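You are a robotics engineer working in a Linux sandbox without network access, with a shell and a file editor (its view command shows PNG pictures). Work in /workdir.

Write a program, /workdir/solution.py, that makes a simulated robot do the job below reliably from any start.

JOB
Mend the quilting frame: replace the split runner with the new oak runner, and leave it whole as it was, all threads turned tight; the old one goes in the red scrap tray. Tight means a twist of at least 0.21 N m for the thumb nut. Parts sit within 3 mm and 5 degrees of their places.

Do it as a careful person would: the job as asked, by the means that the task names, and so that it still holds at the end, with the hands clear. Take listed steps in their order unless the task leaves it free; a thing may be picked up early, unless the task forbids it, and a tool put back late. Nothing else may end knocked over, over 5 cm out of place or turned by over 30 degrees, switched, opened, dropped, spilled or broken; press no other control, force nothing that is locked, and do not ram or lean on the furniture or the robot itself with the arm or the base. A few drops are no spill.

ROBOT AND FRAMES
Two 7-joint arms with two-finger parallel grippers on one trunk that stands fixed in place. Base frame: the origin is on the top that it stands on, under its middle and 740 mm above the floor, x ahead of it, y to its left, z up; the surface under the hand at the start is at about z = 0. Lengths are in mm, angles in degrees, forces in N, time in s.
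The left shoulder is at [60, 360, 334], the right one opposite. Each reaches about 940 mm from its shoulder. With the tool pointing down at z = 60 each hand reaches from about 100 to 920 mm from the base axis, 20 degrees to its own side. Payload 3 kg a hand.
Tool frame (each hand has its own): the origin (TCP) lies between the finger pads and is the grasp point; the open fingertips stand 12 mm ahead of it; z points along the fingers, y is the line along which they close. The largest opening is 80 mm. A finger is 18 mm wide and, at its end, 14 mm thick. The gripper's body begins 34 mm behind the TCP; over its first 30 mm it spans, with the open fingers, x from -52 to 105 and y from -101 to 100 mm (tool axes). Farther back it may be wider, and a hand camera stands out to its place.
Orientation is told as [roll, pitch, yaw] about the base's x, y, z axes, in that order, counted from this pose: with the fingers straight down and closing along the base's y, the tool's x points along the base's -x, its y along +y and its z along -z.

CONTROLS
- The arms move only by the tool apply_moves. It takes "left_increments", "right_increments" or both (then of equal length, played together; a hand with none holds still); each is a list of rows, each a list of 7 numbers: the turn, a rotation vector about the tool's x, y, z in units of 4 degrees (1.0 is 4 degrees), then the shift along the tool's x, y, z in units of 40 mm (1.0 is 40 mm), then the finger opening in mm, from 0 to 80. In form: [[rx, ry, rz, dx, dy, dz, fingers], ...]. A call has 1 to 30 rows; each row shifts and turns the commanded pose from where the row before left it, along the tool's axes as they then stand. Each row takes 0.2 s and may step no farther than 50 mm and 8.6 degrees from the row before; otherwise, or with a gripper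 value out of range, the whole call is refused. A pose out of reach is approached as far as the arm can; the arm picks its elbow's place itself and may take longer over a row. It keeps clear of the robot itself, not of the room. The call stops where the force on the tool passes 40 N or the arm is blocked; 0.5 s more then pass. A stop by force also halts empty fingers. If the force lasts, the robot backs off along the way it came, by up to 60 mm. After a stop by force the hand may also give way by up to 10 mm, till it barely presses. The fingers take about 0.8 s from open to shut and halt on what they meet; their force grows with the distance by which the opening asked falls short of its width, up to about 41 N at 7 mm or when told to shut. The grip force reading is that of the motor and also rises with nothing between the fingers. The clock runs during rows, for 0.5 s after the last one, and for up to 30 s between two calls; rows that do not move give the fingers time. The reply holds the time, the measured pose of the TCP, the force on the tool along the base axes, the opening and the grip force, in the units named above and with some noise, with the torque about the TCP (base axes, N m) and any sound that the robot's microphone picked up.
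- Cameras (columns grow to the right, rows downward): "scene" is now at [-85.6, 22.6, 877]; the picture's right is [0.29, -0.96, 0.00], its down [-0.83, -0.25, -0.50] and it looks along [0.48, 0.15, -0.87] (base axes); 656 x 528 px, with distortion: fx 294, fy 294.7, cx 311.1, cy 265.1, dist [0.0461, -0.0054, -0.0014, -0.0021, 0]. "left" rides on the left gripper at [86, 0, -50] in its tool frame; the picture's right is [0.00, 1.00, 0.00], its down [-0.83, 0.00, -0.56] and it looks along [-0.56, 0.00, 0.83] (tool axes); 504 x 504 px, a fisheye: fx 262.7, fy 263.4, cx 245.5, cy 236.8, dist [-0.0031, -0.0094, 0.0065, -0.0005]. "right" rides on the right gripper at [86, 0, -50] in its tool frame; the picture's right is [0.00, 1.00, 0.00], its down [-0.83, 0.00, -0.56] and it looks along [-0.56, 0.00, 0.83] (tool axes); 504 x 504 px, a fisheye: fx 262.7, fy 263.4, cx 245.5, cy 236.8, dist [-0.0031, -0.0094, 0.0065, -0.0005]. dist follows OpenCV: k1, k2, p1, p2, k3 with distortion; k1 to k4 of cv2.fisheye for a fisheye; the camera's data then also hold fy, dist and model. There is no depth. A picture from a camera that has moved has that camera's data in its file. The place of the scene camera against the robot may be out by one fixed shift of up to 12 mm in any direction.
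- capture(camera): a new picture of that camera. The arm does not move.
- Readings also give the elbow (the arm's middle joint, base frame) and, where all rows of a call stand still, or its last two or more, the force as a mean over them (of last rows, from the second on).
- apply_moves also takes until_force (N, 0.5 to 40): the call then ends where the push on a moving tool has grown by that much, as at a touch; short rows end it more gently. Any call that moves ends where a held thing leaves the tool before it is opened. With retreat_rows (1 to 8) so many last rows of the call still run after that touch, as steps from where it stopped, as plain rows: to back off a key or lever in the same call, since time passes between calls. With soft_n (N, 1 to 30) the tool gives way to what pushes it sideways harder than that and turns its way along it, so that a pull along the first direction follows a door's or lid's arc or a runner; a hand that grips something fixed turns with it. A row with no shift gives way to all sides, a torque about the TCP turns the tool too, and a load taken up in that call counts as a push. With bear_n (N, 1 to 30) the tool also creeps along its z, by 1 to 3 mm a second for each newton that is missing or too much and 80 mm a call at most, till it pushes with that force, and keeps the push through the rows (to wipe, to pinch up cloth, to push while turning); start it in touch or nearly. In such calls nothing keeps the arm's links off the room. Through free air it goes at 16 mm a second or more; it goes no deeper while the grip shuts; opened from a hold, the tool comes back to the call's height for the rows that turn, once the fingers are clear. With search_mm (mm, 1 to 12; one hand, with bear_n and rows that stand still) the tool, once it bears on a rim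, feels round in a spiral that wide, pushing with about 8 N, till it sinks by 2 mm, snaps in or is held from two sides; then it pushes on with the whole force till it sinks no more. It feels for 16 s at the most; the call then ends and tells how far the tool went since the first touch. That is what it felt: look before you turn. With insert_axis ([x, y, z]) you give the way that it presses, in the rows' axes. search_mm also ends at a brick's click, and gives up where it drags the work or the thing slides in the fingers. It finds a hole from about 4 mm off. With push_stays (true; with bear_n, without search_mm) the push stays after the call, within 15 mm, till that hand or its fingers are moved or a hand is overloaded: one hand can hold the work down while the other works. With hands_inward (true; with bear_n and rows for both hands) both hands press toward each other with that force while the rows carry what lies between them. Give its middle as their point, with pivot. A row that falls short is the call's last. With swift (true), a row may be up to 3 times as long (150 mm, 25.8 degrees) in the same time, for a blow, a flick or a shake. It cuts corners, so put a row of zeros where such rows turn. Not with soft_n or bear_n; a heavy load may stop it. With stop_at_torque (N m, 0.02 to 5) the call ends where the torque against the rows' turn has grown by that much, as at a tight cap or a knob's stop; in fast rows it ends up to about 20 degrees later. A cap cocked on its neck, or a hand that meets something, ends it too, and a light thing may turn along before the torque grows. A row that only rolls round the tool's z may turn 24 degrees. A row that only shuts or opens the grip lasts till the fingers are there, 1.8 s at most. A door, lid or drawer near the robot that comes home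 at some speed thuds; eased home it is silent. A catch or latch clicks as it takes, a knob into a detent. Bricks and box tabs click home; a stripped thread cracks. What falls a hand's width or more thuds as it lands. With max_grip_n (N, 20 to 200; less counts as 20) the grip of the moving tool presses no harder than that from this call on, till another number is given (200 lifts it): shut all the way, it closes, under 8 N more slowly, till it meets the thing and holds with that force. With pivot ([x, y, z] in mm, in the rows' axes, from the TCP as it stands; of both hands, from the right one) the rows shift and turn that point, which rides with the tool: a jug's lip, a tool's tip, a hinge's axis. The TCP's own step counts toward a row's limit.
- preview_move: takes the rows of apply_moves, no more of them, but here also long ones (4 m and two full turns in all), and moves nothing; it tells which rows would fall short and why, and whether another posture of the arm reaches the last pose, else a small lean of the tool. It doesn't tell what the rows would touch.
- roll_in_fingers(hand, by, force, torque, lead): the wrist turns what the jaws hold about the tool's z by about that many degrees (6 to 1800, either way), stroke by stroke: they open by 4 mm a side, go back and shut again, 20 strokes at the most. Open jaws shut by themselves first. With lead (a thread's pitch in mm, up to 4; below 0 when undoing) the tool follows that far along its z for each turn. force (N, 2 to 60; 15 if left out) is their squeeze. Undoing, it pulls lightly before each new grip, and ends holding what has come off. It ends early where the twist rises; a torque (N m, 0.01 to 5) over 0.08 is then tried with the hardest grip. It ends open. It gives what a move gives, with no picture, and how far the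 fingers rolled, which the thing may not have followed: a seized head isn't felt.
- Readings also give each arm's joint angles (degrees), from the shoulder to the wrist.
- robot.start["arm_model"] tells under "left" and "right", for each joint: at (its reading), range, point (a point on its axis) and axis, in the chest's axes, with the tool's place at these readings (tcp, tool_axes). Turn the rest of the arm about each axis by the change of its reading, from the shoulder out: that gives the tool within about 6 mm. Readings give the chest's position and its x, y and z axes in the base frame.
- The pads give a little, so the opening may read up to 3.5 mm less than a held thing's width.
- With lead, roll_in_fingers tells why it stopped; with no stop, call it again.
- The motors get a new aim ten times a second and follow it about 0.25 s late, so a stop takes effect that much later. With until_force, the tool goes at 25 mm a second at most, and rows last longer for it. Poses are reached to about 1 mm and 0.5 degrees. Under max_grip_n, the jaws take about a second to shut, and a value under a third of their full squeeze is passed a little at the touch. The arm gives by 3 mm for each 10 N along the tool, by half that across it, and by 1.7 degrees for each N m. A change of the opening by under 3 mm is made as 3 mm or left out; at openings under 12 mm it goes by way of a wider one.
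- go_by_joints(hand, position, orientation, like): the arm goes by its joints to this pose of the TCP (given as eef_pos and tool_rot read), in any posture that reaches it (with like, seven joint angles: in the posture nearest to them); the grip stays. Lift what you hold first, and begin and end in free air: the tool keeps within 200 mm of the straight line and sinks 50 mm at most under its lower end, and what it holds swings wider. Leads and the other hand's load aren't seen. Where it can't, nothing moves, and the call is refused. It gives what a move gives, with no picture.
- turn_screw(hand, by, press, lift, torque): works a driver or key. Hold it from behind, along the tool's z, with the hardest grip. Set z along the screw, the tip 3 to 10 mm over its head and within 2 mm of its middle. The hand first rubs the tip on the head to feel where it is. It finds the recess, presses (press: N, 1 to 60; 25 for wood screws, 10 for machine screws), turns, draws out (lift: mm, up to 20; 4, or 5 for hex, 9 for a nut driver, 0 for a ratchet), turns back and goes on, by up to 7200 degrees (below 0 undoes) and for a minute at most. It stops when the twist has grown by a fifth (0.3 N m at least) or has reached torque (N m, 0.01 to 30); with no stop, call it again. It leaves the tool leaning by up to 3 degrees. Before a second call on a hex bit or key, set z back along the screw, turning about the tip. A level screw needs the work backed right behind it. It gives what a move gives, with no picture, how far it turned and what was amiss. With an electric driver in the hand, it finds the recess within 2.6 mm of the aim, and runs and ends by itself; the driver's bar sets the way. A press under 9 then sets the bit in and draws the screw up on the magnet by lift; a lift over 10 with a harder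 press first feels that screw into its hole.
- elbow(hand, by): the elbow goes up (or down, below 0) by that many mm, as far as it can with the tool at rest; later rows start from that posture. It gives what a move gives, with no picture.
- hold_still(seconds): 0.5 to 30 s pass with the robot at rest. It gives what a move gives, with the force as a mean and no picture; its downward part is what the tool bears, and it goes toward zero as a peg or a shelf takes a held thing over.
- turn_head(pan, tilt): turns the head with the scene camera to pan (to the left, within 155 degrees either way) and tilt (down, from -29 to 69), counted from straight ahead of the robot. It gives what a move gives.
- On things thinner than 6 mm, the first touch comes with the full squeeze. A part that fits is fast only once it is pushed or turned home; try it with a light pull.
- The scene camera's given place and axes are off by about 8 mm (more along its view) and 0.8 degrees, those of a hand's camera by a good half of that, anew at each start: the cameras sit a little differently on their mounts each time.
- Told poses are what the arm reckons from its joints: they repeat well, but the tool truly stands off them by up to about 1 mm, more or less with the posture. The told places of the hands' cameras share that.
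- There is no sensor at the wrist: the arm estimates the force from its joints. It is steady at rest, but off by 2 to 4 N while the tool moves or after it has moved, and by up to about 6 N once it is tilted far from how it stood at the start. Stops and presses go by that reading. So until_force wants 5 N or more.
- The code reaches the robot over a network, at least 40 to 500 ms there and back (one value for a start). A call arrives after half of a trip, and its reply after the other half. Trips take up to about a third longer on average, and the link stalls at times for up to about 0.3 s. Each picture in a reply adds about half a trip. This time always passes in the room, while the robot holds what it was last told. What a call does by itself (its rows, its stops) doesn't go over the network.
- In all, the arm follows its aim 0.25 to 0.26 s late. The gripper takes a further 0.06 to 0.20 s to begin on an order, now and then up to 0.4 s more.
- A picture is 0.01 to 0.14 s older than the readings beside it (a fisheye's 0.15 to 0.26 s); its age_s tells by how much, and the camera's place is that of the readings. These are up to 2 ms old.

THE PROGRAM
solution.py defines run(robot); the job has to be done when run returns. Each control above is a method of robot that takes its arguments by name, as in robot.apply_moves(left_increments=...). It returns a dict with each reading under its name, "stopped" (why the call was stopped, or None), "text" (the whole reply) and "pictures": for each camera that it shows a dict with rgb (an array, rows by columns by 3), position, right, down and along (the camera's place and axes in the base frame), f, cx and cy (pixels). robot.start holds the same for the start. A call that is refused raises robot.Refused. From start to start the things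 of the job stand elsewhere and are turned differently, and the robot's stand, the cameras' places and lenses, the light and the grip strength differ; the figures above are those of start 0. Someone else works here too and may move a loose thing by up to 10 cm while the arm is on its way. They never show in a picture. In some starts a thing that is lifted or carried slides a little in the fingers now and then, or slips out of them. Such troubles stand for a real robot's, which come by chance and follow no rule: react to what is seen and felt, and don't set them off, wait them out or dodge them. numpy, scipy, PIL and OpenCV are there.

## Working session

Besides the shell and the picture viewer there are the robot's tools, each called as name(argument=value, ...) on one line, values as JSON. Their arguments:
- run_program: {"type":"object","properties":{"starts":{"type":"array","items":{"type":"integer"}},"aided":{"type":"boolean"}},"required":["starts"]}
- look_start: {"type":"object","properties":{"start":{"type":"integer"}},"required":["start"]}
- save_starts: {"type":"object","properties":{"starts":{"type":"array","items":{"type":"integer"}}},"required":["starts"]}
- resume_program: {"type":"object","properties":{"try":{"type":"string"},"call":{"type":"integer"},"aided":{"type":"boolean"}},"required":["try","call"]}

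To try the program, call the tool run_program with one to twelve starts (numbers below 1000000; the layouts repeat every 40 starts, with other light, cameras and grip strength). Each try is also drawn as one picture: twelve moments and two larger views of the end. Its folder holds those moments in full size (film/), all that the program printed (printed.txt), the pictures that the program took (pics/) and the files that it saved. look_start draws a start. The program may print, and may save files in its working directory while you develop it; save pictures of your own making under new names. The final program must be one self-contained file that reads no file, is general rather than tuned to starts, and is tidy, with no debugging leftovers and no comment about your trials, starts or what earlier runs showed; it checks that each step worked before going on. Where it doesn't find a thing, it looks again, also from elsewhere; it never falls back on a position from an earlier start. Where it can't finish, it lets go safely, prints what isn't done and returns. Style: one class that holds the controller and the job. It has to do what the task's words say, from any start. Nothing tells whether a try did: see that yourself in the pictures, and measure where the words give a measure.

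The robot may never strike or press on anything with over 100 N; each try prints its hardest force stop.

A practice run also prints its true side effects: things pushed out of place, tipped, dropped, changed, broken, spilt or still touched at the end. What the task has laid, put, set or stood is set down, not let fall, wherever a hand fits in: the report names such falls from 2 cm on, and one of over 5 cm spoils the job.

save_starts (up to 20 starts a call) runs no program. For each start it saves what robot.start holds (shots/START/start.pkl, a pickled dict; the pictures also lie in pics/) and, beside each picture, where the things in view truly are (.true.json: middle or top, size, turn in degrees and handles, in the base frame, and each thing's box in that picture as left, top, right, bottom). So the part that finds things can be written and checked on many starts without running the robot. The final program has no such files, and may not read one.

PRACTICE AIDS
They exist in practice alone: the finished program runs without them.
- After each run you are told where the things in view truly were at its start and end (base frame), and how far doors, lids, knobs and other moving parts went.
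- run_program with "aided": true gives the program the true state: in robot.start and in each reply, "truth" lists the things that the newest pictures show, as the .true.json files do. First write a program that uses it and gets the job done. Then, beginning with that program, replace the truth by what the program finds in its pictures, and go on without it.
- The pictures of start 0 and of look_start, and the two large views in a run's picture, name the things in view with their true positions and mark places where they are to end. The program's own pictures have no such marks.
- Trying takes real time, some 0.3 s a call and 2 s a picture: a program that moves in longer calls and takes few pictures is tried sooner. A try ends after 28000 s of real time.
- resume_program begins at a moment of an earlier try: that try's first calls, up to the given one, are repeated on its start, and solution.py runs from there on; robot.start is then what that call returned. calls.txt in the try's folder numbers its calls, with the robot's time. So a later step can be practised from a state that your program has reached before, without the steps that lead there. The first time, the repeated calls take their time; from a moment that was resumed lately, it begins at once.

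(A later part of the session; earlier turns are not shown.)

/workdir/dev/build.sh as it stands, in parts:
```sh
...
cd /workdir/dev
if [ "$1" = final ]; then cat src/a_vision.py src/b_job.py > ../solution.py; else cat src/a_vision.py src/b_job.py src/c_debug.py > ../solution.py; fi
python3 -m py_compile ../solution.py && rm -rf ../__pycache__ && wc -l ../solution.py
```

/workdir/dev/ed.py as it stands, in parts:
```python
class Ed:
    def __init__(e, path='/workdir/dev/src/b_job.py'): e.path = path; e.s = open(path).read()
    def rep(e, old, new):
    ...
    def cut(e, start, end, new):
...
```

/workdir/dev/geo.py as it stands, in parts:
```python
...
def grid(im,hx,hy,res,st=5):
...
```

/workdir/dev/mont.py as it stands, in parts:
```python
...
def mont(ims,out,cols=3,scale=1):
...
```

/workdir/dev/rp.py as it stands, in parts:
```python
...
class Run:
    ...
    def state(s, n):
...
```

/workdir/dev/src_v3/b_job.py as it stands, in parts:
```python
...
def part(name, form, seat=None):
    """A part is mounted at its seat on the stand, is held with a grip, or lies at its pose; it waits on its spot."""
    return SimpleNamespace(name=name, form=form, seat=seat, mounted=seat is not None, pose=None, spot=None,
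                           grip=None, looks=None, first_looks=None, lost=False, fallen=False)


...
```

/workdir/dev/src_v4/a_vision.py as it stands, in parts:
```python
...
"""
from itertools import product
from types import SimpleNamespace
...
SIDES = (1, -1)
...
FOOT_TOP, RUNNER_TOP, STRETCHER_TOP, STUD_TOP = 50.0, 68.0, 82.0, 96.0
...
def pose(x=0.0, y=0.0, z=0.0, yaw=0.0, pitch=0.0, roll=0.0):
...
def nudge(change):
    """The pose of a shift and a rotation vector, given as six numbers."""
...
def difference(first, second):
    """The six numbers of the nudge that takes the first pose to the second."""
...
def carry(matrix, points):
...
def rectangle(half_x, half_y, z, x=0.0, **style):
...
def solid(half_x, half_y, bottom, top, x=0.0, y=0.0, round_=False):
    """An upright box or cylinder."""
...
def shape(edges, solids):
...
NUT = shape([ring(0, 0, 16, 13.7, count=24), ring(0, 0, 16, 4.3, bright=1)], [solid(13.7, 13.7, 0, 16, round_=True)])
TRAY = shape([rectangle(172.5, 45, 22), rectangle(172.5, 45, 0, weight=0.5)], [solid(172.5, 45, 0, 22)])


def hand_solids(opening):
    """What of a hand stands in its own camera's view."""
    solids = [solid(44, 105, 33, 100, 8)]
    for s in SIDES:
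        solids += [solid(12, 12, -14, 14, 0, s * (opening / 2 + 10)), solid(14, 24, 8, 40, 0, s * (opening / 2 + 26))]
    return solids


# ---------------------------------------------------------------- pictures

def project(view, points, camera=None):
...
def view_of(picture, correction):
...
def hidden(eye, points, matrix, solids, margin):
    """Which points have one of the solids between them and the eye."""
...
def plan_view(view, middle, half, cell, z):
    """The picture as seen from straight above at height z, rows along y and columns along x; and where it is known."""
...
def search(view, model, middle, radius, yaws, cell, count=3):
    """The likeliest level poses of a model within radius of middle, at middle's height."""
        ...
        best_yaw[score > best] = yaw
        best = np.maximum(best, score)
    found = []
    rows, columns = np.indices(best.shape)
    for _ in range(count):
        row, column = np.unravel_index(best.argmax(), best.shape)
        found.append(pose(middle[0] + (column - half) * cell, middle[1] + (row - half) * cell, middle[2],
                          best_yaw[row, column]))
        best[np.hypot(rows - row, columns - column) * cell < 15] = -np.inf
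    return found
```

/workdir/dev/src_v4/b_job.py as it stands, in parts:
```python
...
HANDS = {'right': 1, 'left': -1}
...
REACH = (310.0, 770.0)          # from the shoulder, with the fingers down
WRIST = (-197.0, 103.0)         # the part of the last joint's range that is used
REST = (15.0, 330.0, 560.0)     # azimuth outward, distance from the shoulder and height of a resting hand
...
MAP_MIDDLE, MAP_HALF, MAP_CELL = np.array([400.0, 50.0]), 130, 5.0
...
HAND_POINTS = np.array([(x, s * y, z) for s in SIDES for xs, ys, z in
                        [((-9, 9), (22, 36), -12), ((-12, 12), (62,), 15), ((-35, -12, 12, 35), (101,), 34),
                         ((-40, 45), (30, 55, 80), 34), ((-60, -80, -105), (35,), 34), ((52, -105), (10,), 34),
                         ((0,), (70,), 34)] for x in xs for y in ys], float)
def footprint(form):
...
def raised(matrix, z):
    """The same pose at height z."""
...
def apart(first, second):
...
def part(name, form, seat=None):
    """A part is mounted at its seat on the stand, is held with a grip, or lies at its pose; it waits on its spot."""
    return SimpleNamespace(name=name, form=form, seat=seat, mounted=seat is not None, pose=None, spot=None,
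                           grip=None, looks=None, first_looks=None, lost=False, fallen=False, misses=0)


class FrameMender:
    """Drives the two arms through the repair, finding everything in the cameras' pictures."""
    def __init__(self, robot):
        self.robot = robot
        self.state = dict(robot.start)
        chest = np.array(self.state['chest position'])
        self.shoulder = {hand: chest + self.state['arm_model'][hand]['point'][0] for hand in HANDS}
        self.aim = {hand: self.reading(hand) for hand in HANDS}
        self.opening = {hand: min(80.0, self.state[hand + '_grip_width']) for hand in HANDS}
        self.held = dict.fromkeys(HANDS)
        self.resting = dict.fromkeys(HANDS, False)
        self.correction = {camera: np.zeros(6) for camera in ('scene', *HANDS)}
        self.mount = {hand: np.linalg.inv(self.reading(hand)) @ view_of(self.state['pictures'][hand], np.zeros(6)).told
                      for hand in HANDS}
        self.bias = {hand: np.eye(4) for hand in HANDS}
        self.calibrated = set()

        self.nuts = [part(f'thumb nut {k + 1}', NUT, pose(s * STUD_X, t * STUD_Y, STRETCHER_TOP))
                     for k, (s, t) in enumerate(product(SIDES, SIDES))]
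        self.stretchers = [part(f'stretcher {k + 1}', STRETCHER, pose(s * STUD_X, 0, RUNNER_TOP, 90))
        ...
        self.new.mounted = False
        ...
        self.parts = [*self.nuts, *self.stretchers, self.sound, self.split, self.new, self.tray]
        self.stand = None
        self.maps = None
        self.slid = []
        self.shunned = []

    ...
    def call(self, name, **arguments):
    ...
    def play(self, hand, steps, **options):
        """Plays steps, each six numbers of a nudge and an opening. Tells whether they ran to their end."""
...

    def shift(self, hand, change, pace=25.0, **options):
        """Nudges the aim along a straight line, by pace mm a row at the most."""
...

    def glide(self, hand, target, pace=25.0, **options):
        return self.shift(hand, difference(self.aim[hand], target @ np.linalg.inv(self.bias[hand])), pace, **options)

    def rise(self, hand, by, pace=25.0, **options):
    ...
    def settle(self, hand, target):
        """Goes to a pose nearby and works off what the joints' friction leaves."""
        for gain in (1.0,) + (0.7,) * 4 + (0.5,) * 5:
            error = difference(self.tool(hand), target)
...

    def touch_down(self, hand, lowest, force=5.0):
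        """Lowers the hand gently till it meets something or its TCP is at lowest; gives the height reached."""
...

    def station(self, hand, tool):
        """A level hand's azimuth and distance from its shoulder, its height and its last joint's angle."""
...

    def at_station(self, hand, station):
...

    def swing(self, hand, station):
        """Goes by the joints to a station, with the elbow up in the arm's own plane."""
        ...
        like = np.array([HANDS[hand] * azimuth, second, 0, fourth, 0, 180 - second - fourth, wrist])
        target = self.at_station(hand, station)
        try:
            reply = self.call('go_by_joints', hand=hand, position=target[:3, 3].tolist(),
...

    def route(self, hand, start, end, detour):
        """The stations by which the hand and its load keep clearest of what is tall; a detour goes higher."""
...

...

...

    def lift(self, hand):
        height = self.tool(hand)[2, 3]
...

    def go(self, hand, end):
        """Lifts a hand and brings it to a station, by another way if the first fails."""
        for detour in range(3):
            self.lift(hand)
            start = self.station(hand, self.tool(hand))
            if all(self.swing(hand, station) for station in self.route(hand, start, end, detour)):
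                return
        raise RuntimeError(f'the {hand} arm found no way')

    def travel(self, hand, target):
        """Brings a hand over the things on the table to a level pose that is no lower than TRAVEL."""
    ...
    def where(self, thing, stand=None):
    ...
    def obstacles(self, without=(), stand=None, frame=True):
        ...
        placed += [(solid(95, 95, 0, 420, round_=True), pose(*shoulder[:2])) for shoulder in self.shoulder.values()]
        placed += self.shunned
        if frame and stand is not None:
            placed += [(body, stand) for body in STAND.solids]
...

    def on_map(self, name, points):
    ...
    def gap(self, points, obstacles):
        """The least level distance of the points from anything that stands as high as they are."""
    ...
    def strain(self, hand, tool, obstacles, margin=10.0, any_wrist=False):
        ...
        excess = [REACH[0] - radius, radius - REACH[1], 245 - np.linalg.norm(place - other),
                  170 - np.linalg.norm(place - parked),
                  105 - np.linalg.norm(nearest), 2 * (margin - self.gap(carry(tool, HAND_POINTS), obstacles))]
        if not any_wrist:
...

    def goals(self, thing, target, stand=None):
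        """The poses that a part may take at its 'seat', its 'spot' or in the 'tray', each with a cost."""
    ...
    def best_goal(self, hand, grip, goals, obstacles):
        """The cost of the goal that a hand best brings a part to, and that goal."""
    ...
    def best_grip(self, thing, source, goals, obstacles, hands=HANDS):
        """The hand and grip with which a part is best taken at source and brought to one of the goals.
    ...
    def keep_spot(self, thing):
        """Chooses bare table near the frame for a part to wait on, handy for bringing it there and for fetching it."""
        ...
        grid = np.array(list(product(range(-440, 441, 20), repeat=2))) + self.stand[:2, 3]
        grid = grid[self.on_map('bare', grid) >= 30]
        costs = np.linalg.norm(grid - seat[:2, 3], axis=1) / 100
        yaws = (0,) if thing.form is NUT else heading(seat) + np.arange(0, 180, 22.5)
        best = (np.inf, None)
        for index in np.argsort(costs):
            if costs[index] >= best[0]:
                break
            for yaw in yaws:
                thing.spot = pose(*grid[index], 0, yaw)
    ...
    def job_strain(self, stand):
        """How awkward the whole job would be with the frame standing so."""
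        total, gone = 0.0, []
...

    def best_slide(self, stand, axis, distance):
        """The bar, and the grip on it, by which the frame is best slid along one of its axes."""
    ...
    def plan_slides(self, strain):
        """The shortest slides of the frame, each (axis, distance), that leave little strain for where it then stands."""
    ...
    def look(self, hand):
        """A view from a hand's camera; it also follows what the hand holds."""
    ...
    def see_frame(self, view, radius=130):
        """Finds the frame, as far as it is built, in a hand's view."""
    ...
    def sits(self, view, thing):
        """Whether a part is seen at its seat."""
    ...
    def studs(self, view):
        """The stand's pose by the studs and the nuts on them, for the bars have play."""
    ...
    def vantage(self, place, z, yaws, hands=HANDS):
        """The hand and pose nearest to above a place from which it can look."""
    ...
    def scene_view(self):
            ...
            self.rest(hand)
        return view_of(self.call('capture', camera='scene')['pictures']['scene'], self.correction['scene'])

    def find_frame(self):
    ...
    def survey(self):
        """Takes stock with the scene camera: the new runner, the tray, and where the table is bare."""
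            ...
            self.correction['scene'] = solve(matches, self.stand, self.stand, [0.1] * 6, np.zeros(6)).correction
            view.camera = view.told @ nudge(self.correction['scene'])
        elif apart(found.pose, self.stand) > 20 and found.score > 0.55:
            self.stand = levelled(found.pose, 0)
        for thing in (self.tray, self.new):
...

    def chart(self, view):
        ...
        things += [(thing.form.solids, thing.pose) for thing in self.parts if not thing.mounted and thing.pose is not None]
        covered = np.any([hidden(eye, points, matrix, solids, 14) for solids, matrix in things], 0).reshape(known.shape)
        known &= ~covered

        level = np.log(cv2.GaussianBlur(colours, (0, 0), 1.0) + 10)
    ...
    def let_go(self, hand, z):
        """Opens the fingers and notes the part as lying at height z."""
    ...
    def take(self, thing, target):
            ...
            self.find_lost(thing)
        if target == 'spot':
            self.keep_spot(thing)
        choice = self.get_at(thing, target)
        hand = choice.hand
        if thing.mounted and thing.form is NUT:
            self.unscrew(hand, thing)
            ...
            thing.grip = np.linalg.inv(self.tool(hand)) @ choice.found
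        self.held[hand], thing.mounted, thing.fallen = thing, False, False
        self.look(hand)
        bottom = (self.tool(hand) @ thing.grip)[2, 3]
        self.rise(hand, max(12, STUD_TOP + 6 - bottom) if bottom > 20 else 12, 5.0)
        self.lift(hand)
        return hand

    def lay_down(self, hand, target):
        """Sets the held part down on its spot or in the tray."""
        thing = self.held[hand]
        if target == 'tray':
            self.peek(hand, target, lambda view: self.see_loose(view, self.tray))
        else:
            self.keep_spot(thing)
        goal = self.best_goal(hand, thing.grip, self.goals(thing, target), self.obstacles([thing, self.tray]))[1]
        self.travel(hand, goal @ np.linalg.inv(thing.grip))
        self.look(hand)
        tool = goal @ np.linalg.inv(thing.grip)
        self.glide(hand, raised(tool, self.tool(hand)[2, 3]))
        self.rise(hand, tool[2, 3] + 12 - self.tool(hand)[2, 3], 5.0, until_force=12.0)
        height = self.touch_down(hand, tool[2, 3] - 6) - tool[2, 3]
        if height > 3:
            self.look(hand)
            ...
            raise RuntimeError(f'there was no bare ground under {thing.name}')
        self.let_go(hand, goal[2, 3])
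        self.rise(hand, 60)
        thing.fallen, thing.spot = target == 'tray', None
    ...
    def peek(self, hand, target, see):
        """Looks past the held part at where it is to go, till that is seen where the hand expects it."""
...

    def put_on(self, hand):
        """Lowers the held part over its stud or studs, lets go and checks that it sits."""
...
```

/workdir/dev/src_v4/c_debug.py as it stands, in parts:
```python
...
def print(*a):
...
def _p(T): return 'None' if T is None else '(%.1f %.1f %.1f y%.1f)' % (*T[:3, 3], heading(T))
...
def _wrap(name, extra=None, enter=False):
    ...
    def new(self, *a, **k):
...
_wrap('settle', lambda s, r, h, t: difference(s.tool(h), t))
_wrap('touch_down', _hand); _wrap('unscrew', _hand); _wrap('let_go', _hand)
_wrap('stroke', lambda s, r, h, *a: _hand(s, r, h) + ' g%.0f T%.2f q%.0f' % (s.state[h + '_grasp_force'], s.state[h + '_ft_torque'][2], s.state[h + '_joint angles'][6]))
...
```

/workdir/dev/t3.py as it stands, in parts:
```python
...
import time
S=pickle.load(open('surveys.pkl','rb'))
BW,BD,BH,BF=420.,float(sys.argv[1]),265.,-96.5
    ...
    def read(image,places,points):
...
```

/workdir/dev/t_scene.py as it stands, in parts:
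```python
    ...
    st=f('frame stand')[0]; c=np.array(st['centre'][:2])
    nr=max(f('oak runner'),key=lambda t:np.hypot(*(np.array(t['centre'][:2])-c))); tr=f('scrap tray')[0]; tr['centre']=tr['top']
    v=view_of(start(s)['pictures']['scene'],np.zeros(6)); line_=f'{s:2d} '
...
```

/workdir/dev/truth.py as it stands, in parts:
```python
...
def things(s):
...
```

View /workdir/dev/out.png

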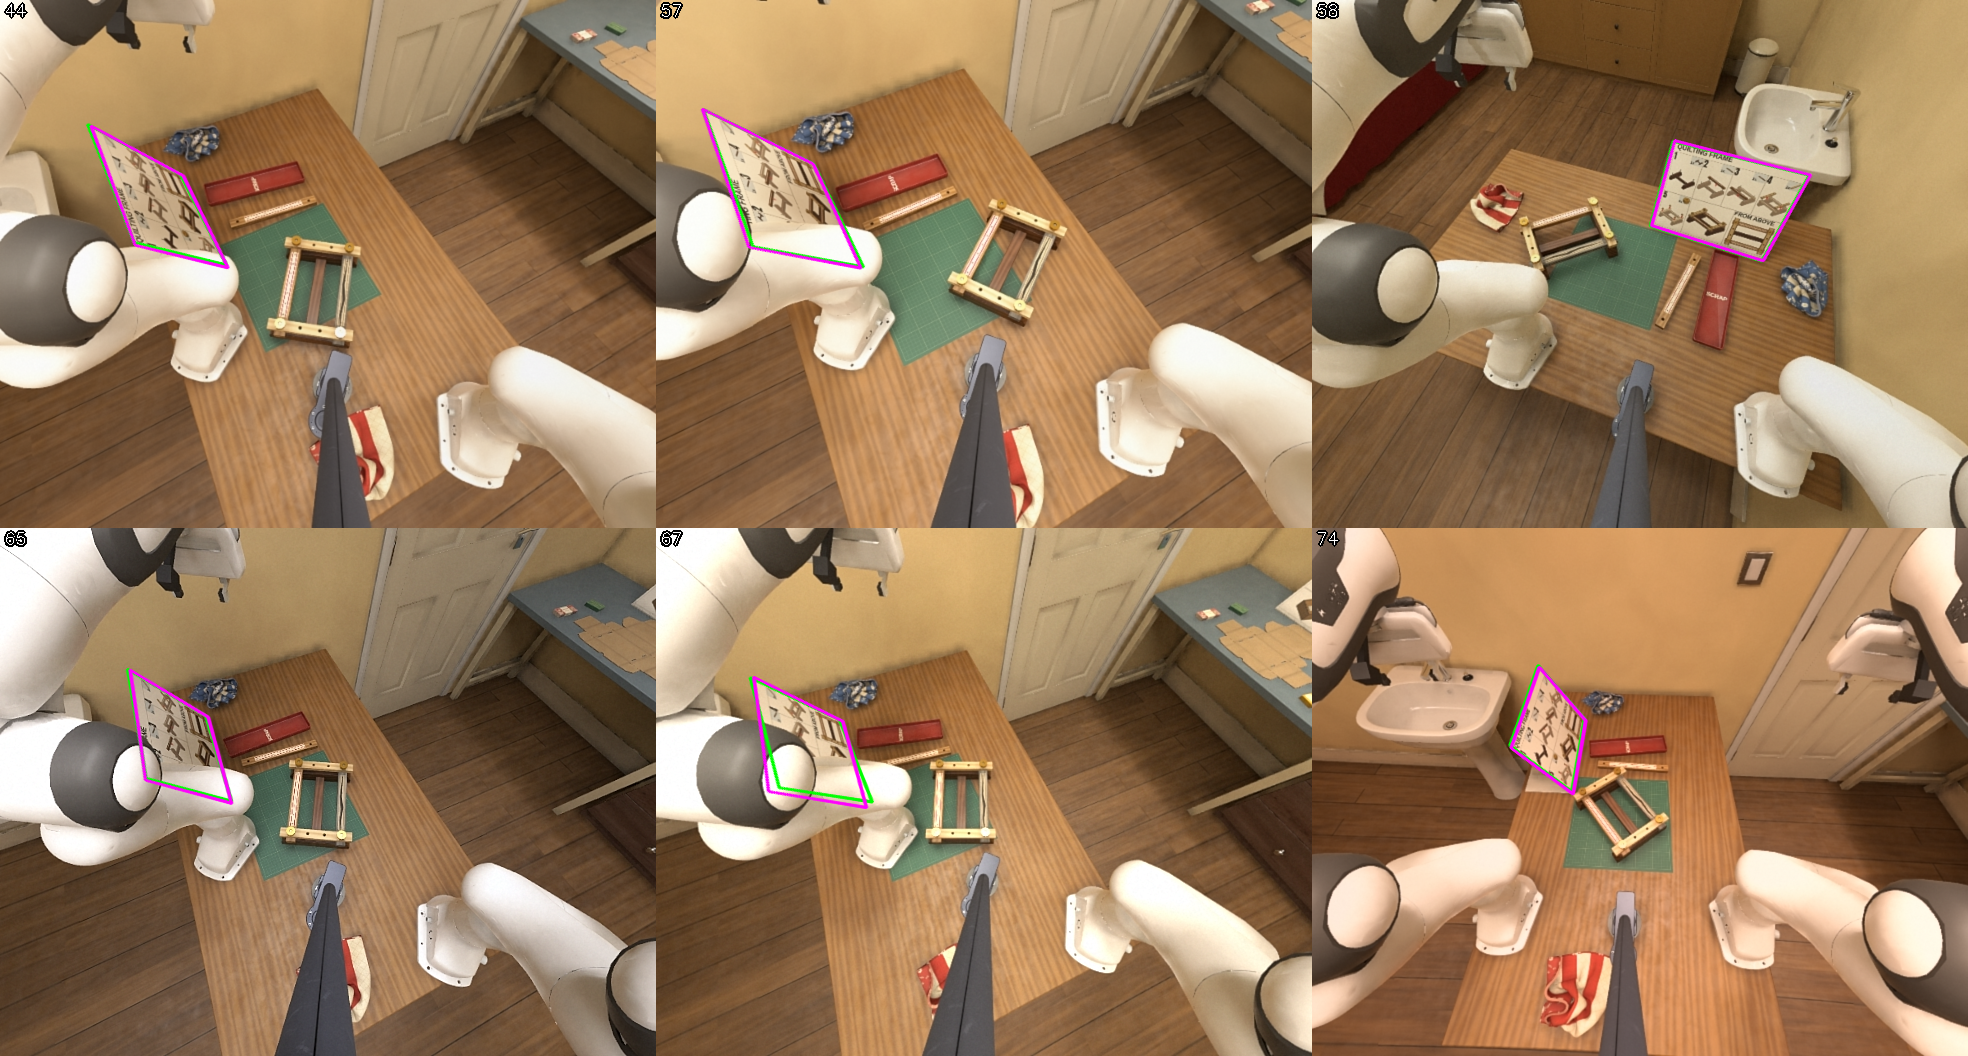

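```bash
cd /workdir/dev; cat > t5.py <<'E'
from rp import *
import re
rows=[]
for s in range(66,78):
    R=Run('012_start%d'%s); L=open(R.dir+'/trace.txt',errors='ignore').read().split('\n')
    name=None; cur=None
    for l in L:
        m=re.search(r'>transfer (.*) (\w+)$',l)
        if m: name=m.group(1)
        if '>put_on' in l: cur=[]
        if cur is not None:
            m=re.search(r'touch_down (\w+) ([\d.]+) ?([\d.]*) -> ([\d.]+) .*F\[(.*)\]',l)
            if m: cur.append('%s>%s'%(m.group(2)[:-1],m.group(4)[:-1]))
            if ' put_on' in l or 'Setback' in l:
                if len(cur)>(1 if 'nut' in name else 2) or 'Setback' in l: print(s,name,cur,l[-40:] if 'Setb' in l else '')
                cur=None
        m=re.search(r'#(\d+) +follow view (.*) ->',l)
        if m and prev_take:
            n=int(m.group(1)); prev_take=False
            h=R.calls[n-1][1]['camera']
            f=[R.state(k)[h+'_contact_force'][2] for k in (n,n+1,n+2)]; z=R.state(n)[h+'_eef_pos'][2]
            rows.append(('nut' if 'nut' in name else 'bar',z>50,*f))
        if '>take' in l: prev_take=True
        elif l is L[0]: prev_take=False
for kind in ('nut','bar'):
    for up in (True,False):
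        a=np.array([r[2:] for r in rows if r[0]==kind and r[1]==up]); d=a[:,1]-a[:,0]
        print(kind,up,len(a),'before',a[:,0].min(),a[:,0].max(),'after',a[:,1].min(),a[:,1].mean().round(1),a[:,1].max(),'top',a[:,2].min(),a[:,2].max(),'diff',d.min().round(1),d.max().round(1))
E
python3 t5.py
```

```text
66 stretcher 1 ['101.0>100.9', '78.0>97.8', '78.0>82.7'] 
68 thumb nut 3 ['100.1>110.6', '100.1>104.6'] 
69 new runner ['104.2>104.3', '63.2>100.2', '63.2>99.7'] k: new runner did not go onto the studs.
70 thumb nut 1 ['100.7>111.5', '100.7>111.0'] : thumb nut 1 did not go onto the studs.
70 thumb nut 3 ['99.7>110.3', '99.7>104.3'] 
72 new runner ['106.2>106.0', '65.2>100.8', '65.2>100.7'] k: new runner did not go onto the studs.
72 new runner ['106.0>105.9', '65.0>93.3', '65.0>91.0'] k: new runner did not go onto the studs.
72 new runner ['104.9>104.9', '63.9>96.7', '63.9>91.4'] k: new runner did not go onto the studs.
72 new runner []  the place for new runner was not found.
72 new runner []  the place for new runner was not found.
72 new runner []  the place for new runner was not found.
72 new runner []  the place for new runner was not found.
72 new runner []  the place for new runner was not found.
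72 new runner []  the place for new runner was not found.
72 new runner []  the place for new runner was not found.
73 new runner ['104.5>113.7', '63.5>113.3', '63.5>100.1'] k: new runner did not go onto the studs.
73 thumb nut 3 ['100.4>110.7', '100.4>105.1'] 
74 thumb nut 2 ['99.0>110.0', '99.0>104.3'] 
75 new runner ['104.2>103.5', '63.2>75.2', '63.2>68.5'] 
75 thumb nut 4 ['98.4>110.3', '98.4>110.3'] : thumb nut 4 did not go onto the studs.
75 thumb nut 4 ['98.5>110.0', '98.5>103.8'] 
76 new runner ['105.9>106.1', '64.9>98.3', '64.9>69.4'] 
77 stretcher 1 ['101.2>101.0', '78.2>97.0', '78.2>97.0'] : stretcher 1 did not go onto the studs.
77 thumb nut 4 ['100.4>111.4', '100.4>105.7'] 
nut True 47 before -1.4 4.1 after -3.6 -0.8 1.7 top -3.4 1.7 diff -5.9 1.9
nut False 44 before -1.2 3.3 after -3.9 -0.9 2.7 top -4.5 2.0 diff -5.4 1.3
bar True 33 before -3.3 3.9 after -3.7 -1.1 1.8 top -3.3 1.6 diff -5.9 2.5
bar False 31 before -1.7 3.8 after -4.8 -1.3 2.7 top -3.4 1.8 diff -5.2 0.2
```

```bash
cd /workdir/runs; grep -a -h REFUSED 01[02]*/trace.txt 009*/trace.txt | sed -e 's/np.float64//g' | python3 -c "
import sys,re,collections
c=collections.Counter()
for l in sys.stdin:
    l=re.sub(r'(\d+)\.\d+(e-\d+)?',r'\1',l.strip())
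    c[l[:420]]+=1
for k,v in c.most_common(14): print(v,k)
"; grep -a -c REFUSED 01[02]*/trace.txt | tr '\n' ' '
```

```text
15 REFUSED go_by_joints {'hand': 'left', 'position': [719, -199, 150], 'orientation': [0, 0, -112], 'like': [40, 73, 0, 26, 0, 79, -71]} it found no way there; nothing moved
15 REFUSED go_by_joints {'hand': 'left', 'position': [294, 275, 150], 'orientation': [0, 0, 65], 'like': [19, -34, 0, 182, 0, 31, 85]} it found no way there; nothing moved
13 REFUSED go_by_joints {'hand': 'left', 'position': [-332, -39, 150], 'orientation': [0, 0, -20], 'like': [134, 17, 0, 125, 0, 37, 114]} it found no way there; nothing moved
13 REFUSED go_by_joints {'hand': 'left', 'position': [-332, -39, 210], 'orientation': [0, 0, -20], 'like': [134, 11, 0, 123, 0, 45, 114]} it found no way there; nothing moved
13 REFUSED go_by_joints {'hand': 'left', 'position': [-332, -39, 270], 'orientation': [0, 0, -20], 'like': [134, 5, 0, 120, 0, 53, 114]} it found no way there; nothing moved
12 REFUSED go_by_joints {'hand': 'left', 'position': [190, 119, 150], 'orientation': [0, 0, 139], 'like': [61, -27, 0, 178, 0, 29, -158]} it found no way there; nothing moved
5 REFUSED go_by_joints {'hand': 'left', 'position': [161, -47, 870], 'orientation': [0, 0, -147], 'like': [75, 9, 0, 26, 0, 143, -71]} it found no way there; nothing moved
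5 REFUSED go_by_joints {'hand': 'left', 'position': [440, 537, 868], 'orientation': [0, 0, 109], 'like': [-25, 9, 0, 26, 0, 143, 84]} it found no way there; nothing moved
4 REFUSED go_by_joints {'hand': 'left', 'position': [161, -47, 810], 'orientation': [0, 0, -147], 'like': [75, 11, 0, 26, 0, 141, -71]} it found no way there; nothing moved
4 REFUSED go_by_joints {'hand': 'left', 'position': [440, 537, 808], 'orientation': [0, 0, 109], 'like': [-25, 11, 0, 26, 0, 141, 84]} it found no way there; nothing moved
2 REFUSED go_by_joints {'hand': 'left', 'position': [478, 321, 868], 'orientation': [0, 0, -164], 'like': [5, 9, 0, 26, 0, 143, -159]} it found no way there; nothing moved
1 REFUSED go_by_joints {'hand': 'left', 'position': [478, 321, 808], 'orientation': [0, 0, -164], 'like': [5, 11, 0, 26, 0, 141, -159]} it found no way there; nothing moved
010_start54/trace.txt:0 010_start55/trace.txt:0 010_start56/trace.txt:24 010_start57/trace.txt:15 010_start58/trace.txt:0 010_start59/trace.txt:0 010_start60/trace.txt:24 010_start61/trace.txt:0 010_start62/trace.txt:0 010_start63/trace.txt:0 010_start64/trace.txt:0 010_start65/trace.txt:0 012_start66/trace.txt:0 012_start67/trace.txt:39 012_start68/trace.txt:0 012_start69/trace.txt:0 012_start70/trace.txt:0 012_start71/trace.txt:0 012_start72/trace.txt:0 012_start73/trace.txt:0 012_start74/trace.txt:0 012_start75/trace.txt:0 012_start76/trace.txt:0 012_start77/trace.txt:0 grep: 009*/trace.txt: No such file or directory
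```

```bash
cd /workdir/dev; cat > e1.py <<'E'
from ed import Ed
with Ed('src/a_vision.py') as e:
    e.rep('''TRAY = shape([rectangle(172.5, 45, 22), rectangle(172.5, 45, 0, weight=0.5)], [solid(172.5, 45, 0, 22)])
''','''TRAY = shape([rectangle(172.5, 45, 22), rectangle(172.5, 45, 0, weight=0.5)], [solid(172.5, 45, 0, 22)])
LEAFLET_SOLIDS = [solid(218, 102 - 12.5 * k, 0, 45 * (k + 1), 0, 12.5 * k) for k in range(6)]


def on_leaflet(across, up):
    """Points of the leaflet's sheet, which leans back over its foot."""
    across, up = (a.ravel() for a in np.broadcast_arrays(across, up))
    return np.c_[across, up * 150 / 297 - 96.5, up * 265 / 297]
''')
    e.rep('''        best[np.hypot(rows - row, columns - column) * cell < 15] = -np.inf
    return found''','''        best[np.hypot(rows - row, columns - column) * cell < 15] = -np.inf
    return found


def find_leaflet(view):
    """The pose of the standing leaflet, a sheet with print on it that is brighter than its surroundings; or None."""
    def read(image, points):
        flat = (points[:, 0] + 1j * points[:, 1]) * np.exp(1j * np.radians(places[:, 2:]))
        world = np.dstack([places[:, :1] + flat.real, places[:, 1:2] + flat.imag, points[:, 2] + 0 * flat.real])
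        return cv2.remap(image, project(view, world).astype(np.float32), None, cv2.INTER_LINEAR,
                         borderMode=cv2.BORDER_REPLICATE)

    def rim(outside):
        across, up = np.linspace(-190, 190, 9), np.linspace(20, 277, 7)
        return np.vstack([on_leaflet(across, -outside), on_leaflet(across, 297 + outside),
                          on_leaflet(-210 - outside, up), on_leaflet(210 + outside, up)])

    level = np.log(view.image[..., 2] + 10)
    paper = cv2.morphologyEx(level, cv2.MORPH_CLOSE, cv2.getStructuringElement(cv2.MORPH_ELLIPSE, (15, 15)))
    ground = cv2.morphologyEx(paper, cv2.MORPH_OPEN, cv2.getStructuringElement(cv2.MORPH_ELLIPSE, (21, 21)))
    ink = cv2.GaussianBlur((ground - level).clip(0, 0.5) * (ground - np.median(ground)).clip(0, 0.5), (0, 0), 4)
    inside = on_leaflet(*np.meshgrid(np.linspace(-180, 180, 7), np.linspace(30, 260, 5)))
    places = np.array(list(product(range(-200, 1001, 40), range(-700, 801, 40), range(0, 360, 15))), float)
    x, y = (view.camera[:2, 3] - places[:, :2]).T
    places = places[y * np.cos(np.radians(places[:, 2])) - x * np.sin(np.radians(places[:, 2])) < 200]
    for step in (40, 20, 10, 5, 2.5):
        contrast = (read(paper, rim(-step - 5)) - read(paper, rim(step + 5))) / 0.3
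        score = contrast.clip(0, 1).mean(1) * (read(ink, inside) / 0.08).clip(0, 1).mean(1)
        best = places[np.argsort(-score)[:60]]
        around = np.array(list(product((-1, 0, 1), repeat=3))) * [0.5, 0.5, 0.1875] * step
        places = np.unique((best[:, None] + around).reshape(-1, 3), axis=0)
    return pose(*best[0, :2], 0, best[0, 2]) if score.max() > 0.15 else None''')
with Ed() as e:
    e.rep('''WRIST = (-197.0''','''LIMBS = np.hypot([316.0, 384.0], 82.5)  # upper arm and forearm
WRIST_AT = np.array([-88.0, 207.0])     # the forearm's end from the TCP, outward and up
WRIST = (-197.0''')
    e.rep(", lost=False, fallen=False, misses=0)",", lost=False, fallen=False)")
    e.rep('''        self.stand = None
        self.maps = None
''','''        self.stand = None
        self.leaflet = None
        self.maps = None
''')
    e.rep("(1.0,) + (0.7,) * 4 + (0.5,) * 5:","(1.0,) + (0.7,) * 4 + (0.5,) * 9:")
    e.rep('''    def station(self, hand, tool):''','''    def circle_down(self, hand, depth, radius):
        """Lowers the hand along a helix that ends on its own axis, so that a hole can find its stud."""
        share = np.linspace(0, 1, 29)
        sway = radius * np.minimum(1, 7 * np.minimum(share, 1 - share)) * np.exp(9j * np.pi * share)
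        path = [pose(*point) @ self.aim[hand] for point in np.c_[sway.real, sway.imag, -depth * share].round(1)]
        self.trace(hand, path, until_force=10.0)

    def station(self, hand, tool):''')
    e.cut('''    def shift(self, hand''','''    def glide(''','''    def trace(self, hand, path, **options):
        return self.play(hand, [[*difference(a, b), self.opening[hand]] for a, b in zip(path, path[1:])], **options)

    def shift(self, hand, change, pace=25.0, **options):
        """Nudges the aim along a straight line, by pace mm a row at the most."""
        count = int(max(1, np.ceil(np.linalg.norm(change[:3]) / pace), np.ceil(np.linalg.norm(change[3:]) / 7)))
        return self.trace(hand, [nudge(np.asarray(change) * k / count) for k in range(count + 1)], **options)

''')
    e.cut('''    def swing(self, hand, station):''','''        target = self.at_station(hand, station)
''','''    def slopes(self, hand, station):
        """How steeply upper arm and forearm rise at a station, with the elbow up in the arm's own plane."""
        out, up = station[1:3] + WRIST_AT - [0, self.shoulder[hand][2]]
        span = np.hypot(out, up)
        bends = np.arccos(np.clip((LIMBS ** 2 + span ** 2 - LIMBS[::-1] ** 2) / (2 * LIMBS * span), -1, 1))
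        return np.degrees(np.arctan2(up, out) + bends * SIDES)

    def sweep(self, hand, start, end):
        """The poses that a hand passes while its joints turn evenly from one station to another."""
        stations = np.linspace(start, end, 12)
        slopes = np.radians(np.linspace(self.slopes(hand, start), self.slopes(hand, end), 12))
        wrists = np.c_[np.cos(slopes) @ LIMBS, np.sin(slopes) @ LIMBS + self.shoulder[hand][2]]
        stations[:, 1:3] = wrists - WRIST_AT
        return [self.at_station(hand, station) for station in stations]

    def swing(self, hand, station):
        """Goes by the joints to a station. Tells whether it got there."""
        upper, fore = self.slopes(hand, station)
        like = np.array([HANDS[hand] * station[0], 75.4 - upper, 0, 26.8 + upper - fore, 0, 77.8 + fore, station[3]])
''')
    e.cut('''    def route(self, hand''','''    def lift(self''','''    def routes(self, hand, start, end):
        """Ways to a station, each a list of stations; first that which keeps the hand and its load clearest."""
        obstacles, thing = self.obstacles(), self.held[hand]
        load = np.empty((0, 3)) if thing is None else carry(thing.grip, footprint(thing.form))
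        points = np.vstack([HAND_POINTS, load])

        def cost(stations):
            tools = [tool for a, b in zip([start, *stations], stations) for tool in self.sweep(hand, a, b)]
            gaps = np.array([self.gap(carry(tool, points), obstacles) for tool in tools])
            return (np.maximum(0, 25 - gaps) + 10 * np.maximum(0, 8 - gaps)).sum() + 5 * len(stations)

        least = cost([end])
        if least < 15:
            yield [end]
        routes = [] if least < 15 else [[end]]
        for share, radius, higher in product((0, 0.5, 1), (None, 340, 420, 560), (0, 90)):
            hub = start + share * (end - start)
            hub[1:3] = radius or hub[1], min(hub[2] + higher, REST[2])
            routes.append([np.r_[hub[:3], start[3]], np.r_[hub[:3], end[3]], end])
        yield from sorted(routes, key=cost)

''')
    e.cut('''        for detour in range(3):''','''        raise RuntimeError(f'the {hand} arm found no way')''','''        for rank in (0, 1, 3, 6):
            self.lift(hand)
            route = next(islice(self.routes(hand, self.station(hand, self.tool(hand)), end), rank, None))
            if all(self.swing(hand, station) for station in route):
                return
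''')
    e.rep('''        placed += self.shunned
''','''        if self.leaflet is not None:
            placed += [(body, self.leaflet) for body in LEAFLET_SOLIDS]
''')
    e.rep('''                  170 - np.linalg.norm(place - parked),
                  105''','''                  170 - np.linalg.norm(place - parked), 40 - place[0],
                  105''')
    e.rep('''        grid = grid[self.on_map('bare', grid) >= 30]
        costs = np.linalg.norm(grid - seat[:2, 3], axis=1) / 100
''','''        grid = grid[self.on_map('bare', grid) >= 30]
        costs = np.linalg.norm(grid - seat[:2, 3], axis=1) / 100
        for place in self.shunned:
            costs += (100 - np.linalg.norm(grid - place, axis=1)).clip(0)
        if self.leaflet is not None:
            local = np.abs((grid - self.leaflet[:2, 3]) @ self.leaflet[:2, :2]) - LEAFLET_SOLIDS[0].half[:2]
            costs += (170 - np.linalg.norm(local.clip(0), axis=1)).clip(0) / 12
''')
    e.rep('''        return view_of(self.call('capture', camera='scene')['pictures']['scene'], self.correction['scene'])
''','''        view = view_of(self.call('capture', camera='scene')['pictures']['scene'], self.correction['scene'])
        self.see_leaflet(view)
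        return view

    def see_leaflet(self, view):
        found = find_leaflet(view)
        self.leaflet = self.leaflet if found is None else found
''')
    e.rep('''            view.camera = view.told @ nudge(self.correction['scene'])
        elif''','''            view.camera = view.told @ nudge(self.correction['scene'])
            self.see_leaflet(view)
        elif''')
    e.rep('''        covered = np.any([hidden(eye, points, matrix, solids, 14) for solids, matrix in things], 0).reshape(known.shape)
        known &= ~covered
''','''        for solids, matrix in things + ([] if self.leaflet is None else [(LEAFLET_SOLIDS, self.leaflet)]):
            known &= ~hidden(eye, points, matrix, solids, 14).reshape(known.shape)
''')
    e.rep('''        self.held[hand], thing.mounted, thing.fallen = thing, False, False
        self.look(hand)
        bottom = (self.tool(hand) @ thing.grip)[2, 3]
        self.rise(hand, max(12, STUD_TOP + 6 - bottom) if bottom > 20 else 12, 5.0)
        self.lift(hand)
        return hand
''','''        self.held[hand], thing.mounted, thing.fallen = thing, False, False
        self.look(hand)
        bottom = (self.tool(hand) @ thing.grip)[2, 3]
        if bottom > 20:
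            self.draw_off(hand, pose(z=max(12, STUD_TOP + 6 - bottom)) @ self.tool(hand))
        else:
            self.rise(hand, 12, 5.0)
        self.lift(hand)
        return hand

    def draw_off(self, hand, target):
        """Lifts the held part clear of the studs; sets it back and lets go if the frame comes along."""
        thing, start = self.held[hand], self.tool(hand)
        self.glide(hand, target, 5.0)
        if self.state[hand + '_contact_force'][2] < -4.5 and not self.see_frame(self.look(hand), 10):
            self.glide(hand, start, 3.0, until_force=15.0)
            self.let_go(hand, 0)
            if thing.form is NUT:
                thing.mounted, thing.seat = True, raised(thing.seat, STRETCHER_TOP + 3)
            thing.lost = not thing.mounted
            raise RuntimeError(f'{thing.name} clung to the frame')
''')
    e.rep('''        self.travel(hand, goal @ np.linalg.inv(thing.grip))
        self.look(hand)
        tool = goal''','''        self.shunned.append(goal[:2, 3])
        self.travel(hand, goal @ np.linalg.inv(thing.grip))
        self.look(hand)
        tool = goal''')
    e.rep('''            if target == 'spot':
                self.shunned.append((thing.form.solids[0], thing.spot))
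            self.lift(hand)
            raise RuntimeError(f'there was no bare ground under {thing.name}')
''','''            self.lift(hand)
            raise RuntimeError(f'there was no bare ground under {thing.name}')
        self.shunned.pop()
''')
    e.cut('''    def put_on(self, hand):''','''        self.let_go(hand, goal[2, 3])
        thing.mounted, thing.spot = True, None''','''    def enter(self, hand, goal, mouth):
        """Lowers the held part, level, past a height at which a stud may catch it; in circles if it is caught."""
        thing = self.held[hand]
        for radius in (0, 1.6, 2.4):
            above = raised(goal, mouth + 4) @ np.linalg.inv(thing.grip)
            self.settle(hand, above)
            if radius:
                self.touch_down(hand, above[2, 3] - 3)
                self.circle_down(hand, 4.0, radius)
            self.touch_down(hand, above[2, 3] - 10, 8.0)
            self.look(hand)
            if carry(self.tool(hand) @ thing.grip, 0.8 * footprint(thing.form))[:, 2].max() < mouth - 2.5:
                return True
        return False

    def put_on(self, hand):
        """Lowers the held part over its stud or studs, lets go and checks that it sits."""
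        thing = self.held[hand]
        stand = self.studs(self.peek(hand, 'seat', self.see_frame))
        goal = self.best_goal(hand, thing.grip, self.goals(thing, 'seat', stand), self.obstacles([thing]))[1]

        def tool_at(height):
            return raised(goal, stand[2, 3] + height) @ np.linalg.inv(thing.grip)

        if thing.form is not NUT:
            self.glide(hand, tool_at(STUD_TOP + 24))
        self.glide(hand, tool_at(STUD_TOP + 4), 12.0)
        if not self.see_frame(self.look(hand)) or apart(self.stand, stand) > 2:
            raise RuntimeError('the frame has moved')
        mouths = [STUD_TOP] if thing.form is NUT else [STUD_TOP, STRETCHER_TOP]
        entered = all(self.enter(hand, goal, stand[2, 3] + mouth) for mouth in mouths)
        home = tool_at(thing.seat[2, 3])[2, 3]
        if not entered or all(self.touch_down(hand, home - 5, force) > home + 2 for force in (5.0, 8.0)):
            self.look(hand)
            self.draw_off(hand, tool_at(STUD_TOP + 6))
            raise RuntimeError(f'{thing.name} did not go onto the studs')
''')
with Ed('src/a_vision.py') as e:
    e.rep("from itertools import product","from itertools import islice, product")
with Ed('src/c_debug.py') as e:
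    e.rep("_wrap('touch_down', _hand);","_wrap('see_leaflet', lambda s, r, *a: _p(s.leaflet)); _wrap('circle_down', _hand); _wrap('draw_off', _hand); _wrap('enter', lambda s, r, h, *a: 'top %.1f' % carry(s.tool(h) @ s.held[h].grip, 0.8 * footprint(s.held[h].form))[:, 2].max())\n_wrap('touch_down', _hand);")
E
python3 e1.py && ./build.sh
cat > t_plan.py <<'E'
import sys,time,pickle
exec(open('src/a_vision.py').read()+open('src/b_job.py').read())
from truth import things,start
from mont import mont
S=pickle.load(open('surveys.pkl','rb'))
ims=[]
class R:
    Refused=KeyError
for s in map(int,sys.argv[1:]):
    T=things(s%40); f=lambda n:[t for t in T if t['name']==n]
    st=f('frame stand')[0]
    r=R(); r.start=start(s%40); m=FrameMender(r)
    pic=r.start['pictures']['scene']
    if s in S: m.state.update(S[s]['state']); pic=S[s]['pic']
    m.stand=pose(*st['centre'][:2],0,st['yaw'])
    m.call=lambda *a,**k:dict(pictures=dict(scene=pic))
    def sight(t):
        c=np.array(st['centre'][:2]); nr=max(f('oak runner'),key=lambda t:np.hypot(*(np.array(t['centre'][:2])-c))); print('   SIGHT',t.name); t.pose=pose(*nr['centre'][:2],0,nr['yaw'])
    m.sight=sight
    t0=time.time(); m.calibrated.add(m.vantage(m.stand[:2,3],230,range(0,360,90))[0])
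    for h in HANDS: m.resting[h]=True
    m.survey(); t1=time.time()
    j0=m.job_strain(m.stand); sl=m.plan_slides(m.job_strain); s0=m.stand; cs=[]
    for a,d in sl: b=m.best_slide(m.stand,a,d); cs.append((b.hand,int(b.cost))); m.stand=m.stand@nudge(d*np.eye(6)[a])
    t2=time.time(); j1=m.job_strain(m.stand); sp=[]
    try:
        for t in m.stretchers+m.nuts: m.keep_spot(t)
        for k,t in enumerate(m.stretchers+m.nuts):
            ob=m.obstacles([t]+m.nuts*(k<2)); a=m.best_grip(t,m.where(t),m.goals(t,'spot'),ob); b=m.best_grip(t,t.spot,m.goals(t,'seat'),ob); sp.append('%d/%d'%(a.cost,b.cost))
    except RuntimeError as e: print(e)
    g=m.best_grip(m.new,m.new.pose,m.goals(m.new,'seat'),m.obstacles(m.nuts+m.stretchers+[m.split,m.new]))
    print(s,s%40,round(j0,1),sl,cs,round(j1,1),'new',g.hand,g.grip[0,3],round(g.cost,1),' '.join(sp),f'{t1-t0:.0f} {t2-t1:.0f} {time.time()-t2:.0f}s',flush=True)
    im=plan_view(m.scene_view(),MAP_MIDDLE,MAP_HALF,MAP_CELL,0)[0][...,::-1].copy()
    im[m.maps.bare>0]=im[m.maps.bare>0]*.7+[0,70,0]; im[m.maps.clutter<=0]=im[m.maps.clutter<=0]*.6+[100,0,0]; im[m.maps.tall<=0]=im[m.maps.tall<=0]*.4+[0,0,150]
    im=cv2.resize(im.clip(0,255).astype(np.uint8),None,fx=2,fy=2)
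    def box(T,h,col): cv2.polylines(im,[(((carry(T,np.array([(1,1,0),(1,-1,0),(-1,-1,0),(-1,1,0)])*h)[:,:2]-MAP_MIDDLE)/MAP_CELL+MAP_HALF)*2).astype(np.int32)],True,col,1)
    box(m.stand,[150,112,0],(255,255,0))
    if m.leaflet is not None: box(m.leaflet,[218,102,0],(0,128,255))
    for t in m.parts:
        if t.spot is not None: box(t.spot,t.form.half,(0,255,255))
        if not t.mounted: box(t.pose,t.form.half,(255,0,255))
    im=np.ascontiguousarray(im[70:-10,60:-80].transpose(1,0,2)[::-1,::-1]); cv2.putText(im,str(s),(5,20),0,.7,(255,255,255),2); ims.append(im)
mont(ims,sys.argv[1]+'_plan.png',5,.9)
E
(python3 t_plan.py 67 65 56 48 45 74 44 47 57 59 > p1.txt 2>&1 &  python3 t_plan.py 61 40 58 60 77 39 49 62 75 68 > p2.txt 2>&1; wait); cat p1.txt p2.txt
```

```text
1596 ../solution.py
   SIGHT new runner
67 27 372.5 [(0, 30), (1, -90)] [('right', 0), ('right', 0)] 16.3 new left -60.0 13.4 1/1 1/1 0/55 1/3 0/50 1/1 3 12 9s
65 25 143.0 [(1, -60)] [('right', 0)] 4.3 new left 0.0 1.4 1/1 0/0 0/44 1/1 0/0 1/1 3 1 9s
56 16 88.4 [(1, 60), (0, 30)] [('right', 0), ('right', 0)] 29.0 new right -40.0 3.0 0/0 1/1 4/1 0/0 27/96 1/1 4 10 9s
48 8 52.6 [(1, -30)] [('right', 0)] 23.4 new right 20.0 7.9 0/0 7/7 0/68 0/0 0/0 7/2 3 10 8s
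45 5 428.5 [(1, 150)] [('left', 27)] 9.3 new left 0.0 1.5 1/1 1/1 1/81 0/19 7/119 1/27 3 22 8s
   SIGHT new runner
74 34 2.2 [] [] 2.2 new right 0.0 0.3 0/0 0/0 0/39 0/50 1/67 0/42 2 0 5s
44 4 267.7 [(0, 30), (1, -60)] [('right', 0), ('right', 0)] 4.3 new left 0.0 1.4 0/0 1/1 0/42 0/50 0/53 1/1 3 3 7s
47 7 4.2 [] [] 4.2 new left 0.0 1.4 0/0 0/1 0/20 0/49 0/50 1/1 3 0 6s
57 17 4.2 [] [] 4.2 new left 0.0 1.4 0/0 1/1 0/0 0/49 0/28 0/48 3 0 4s
59 19 26.9 [(0, 30)] [('right', 0)] 4.5 new left 0.0 1.4 0/0 0/0 11/45 1/34 1/1 1/1 2 0 5s
61 21 102.7 [(1, -60)] [('right', 0)] 4.6 new left 0.0 1.5 1/1 1/1 0/28 1/1 1/1 0/46 3 1 8s
40 0 88.2 [(1, 90)] [('left', 0)] 3.2 new left 0.0 0.4 0/0 0/0 0/66 1/49 0/4 0/51 3 2 5s
58 18 207.7 [(0, 30), (1, 120)] [('left', 0), ('left', 0)] 2.2 new left 0.0 0.4 0/0 0/0 0/0 0/10 0/0 0/26 3 10 7s
60 20 284.1 [(1, 120)] [('left', 0)] 2.2 new left 0.0 0.4 0/0 0/0 0/0 0/0 0/57 0/88 4 3 8s
77 37 11.2 [(1, 30)] [('left', 0)] 2.3 new left 0.0 0.5 0/0 0/0 1/49 1/1 0/49 0/24 5 1 4s
39 39 208.9 [(0, 120)] [('right', 0)] 4.5 new right -20.0 1.7 0/0 0/0 0/51 0/0 0/55 1/50 4 1 5s
49 9 46.4 [(1, 60)] [('right', 0)] 2.2 new right 0.0 0.4 0/0 0/0 0/54 0/0 0/0 0/49 4 1 4s
62 22 4.6 [] [] 4.6 new right 0.0 0.4 0/0 1/1 0/40 0/0 0/36 1/1 3 0 4s
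75 35 2.2 [] [] 2.2 new right 0.0 0.4 0/0 0/0 0/0 1/4 0/0 1/1 3 0 6s
68 28 5.2 [] [] 5.2 new right 0.0 0.4 0/0 2/2 0/53 0/34 1/54 1/9 3 0 5s
```

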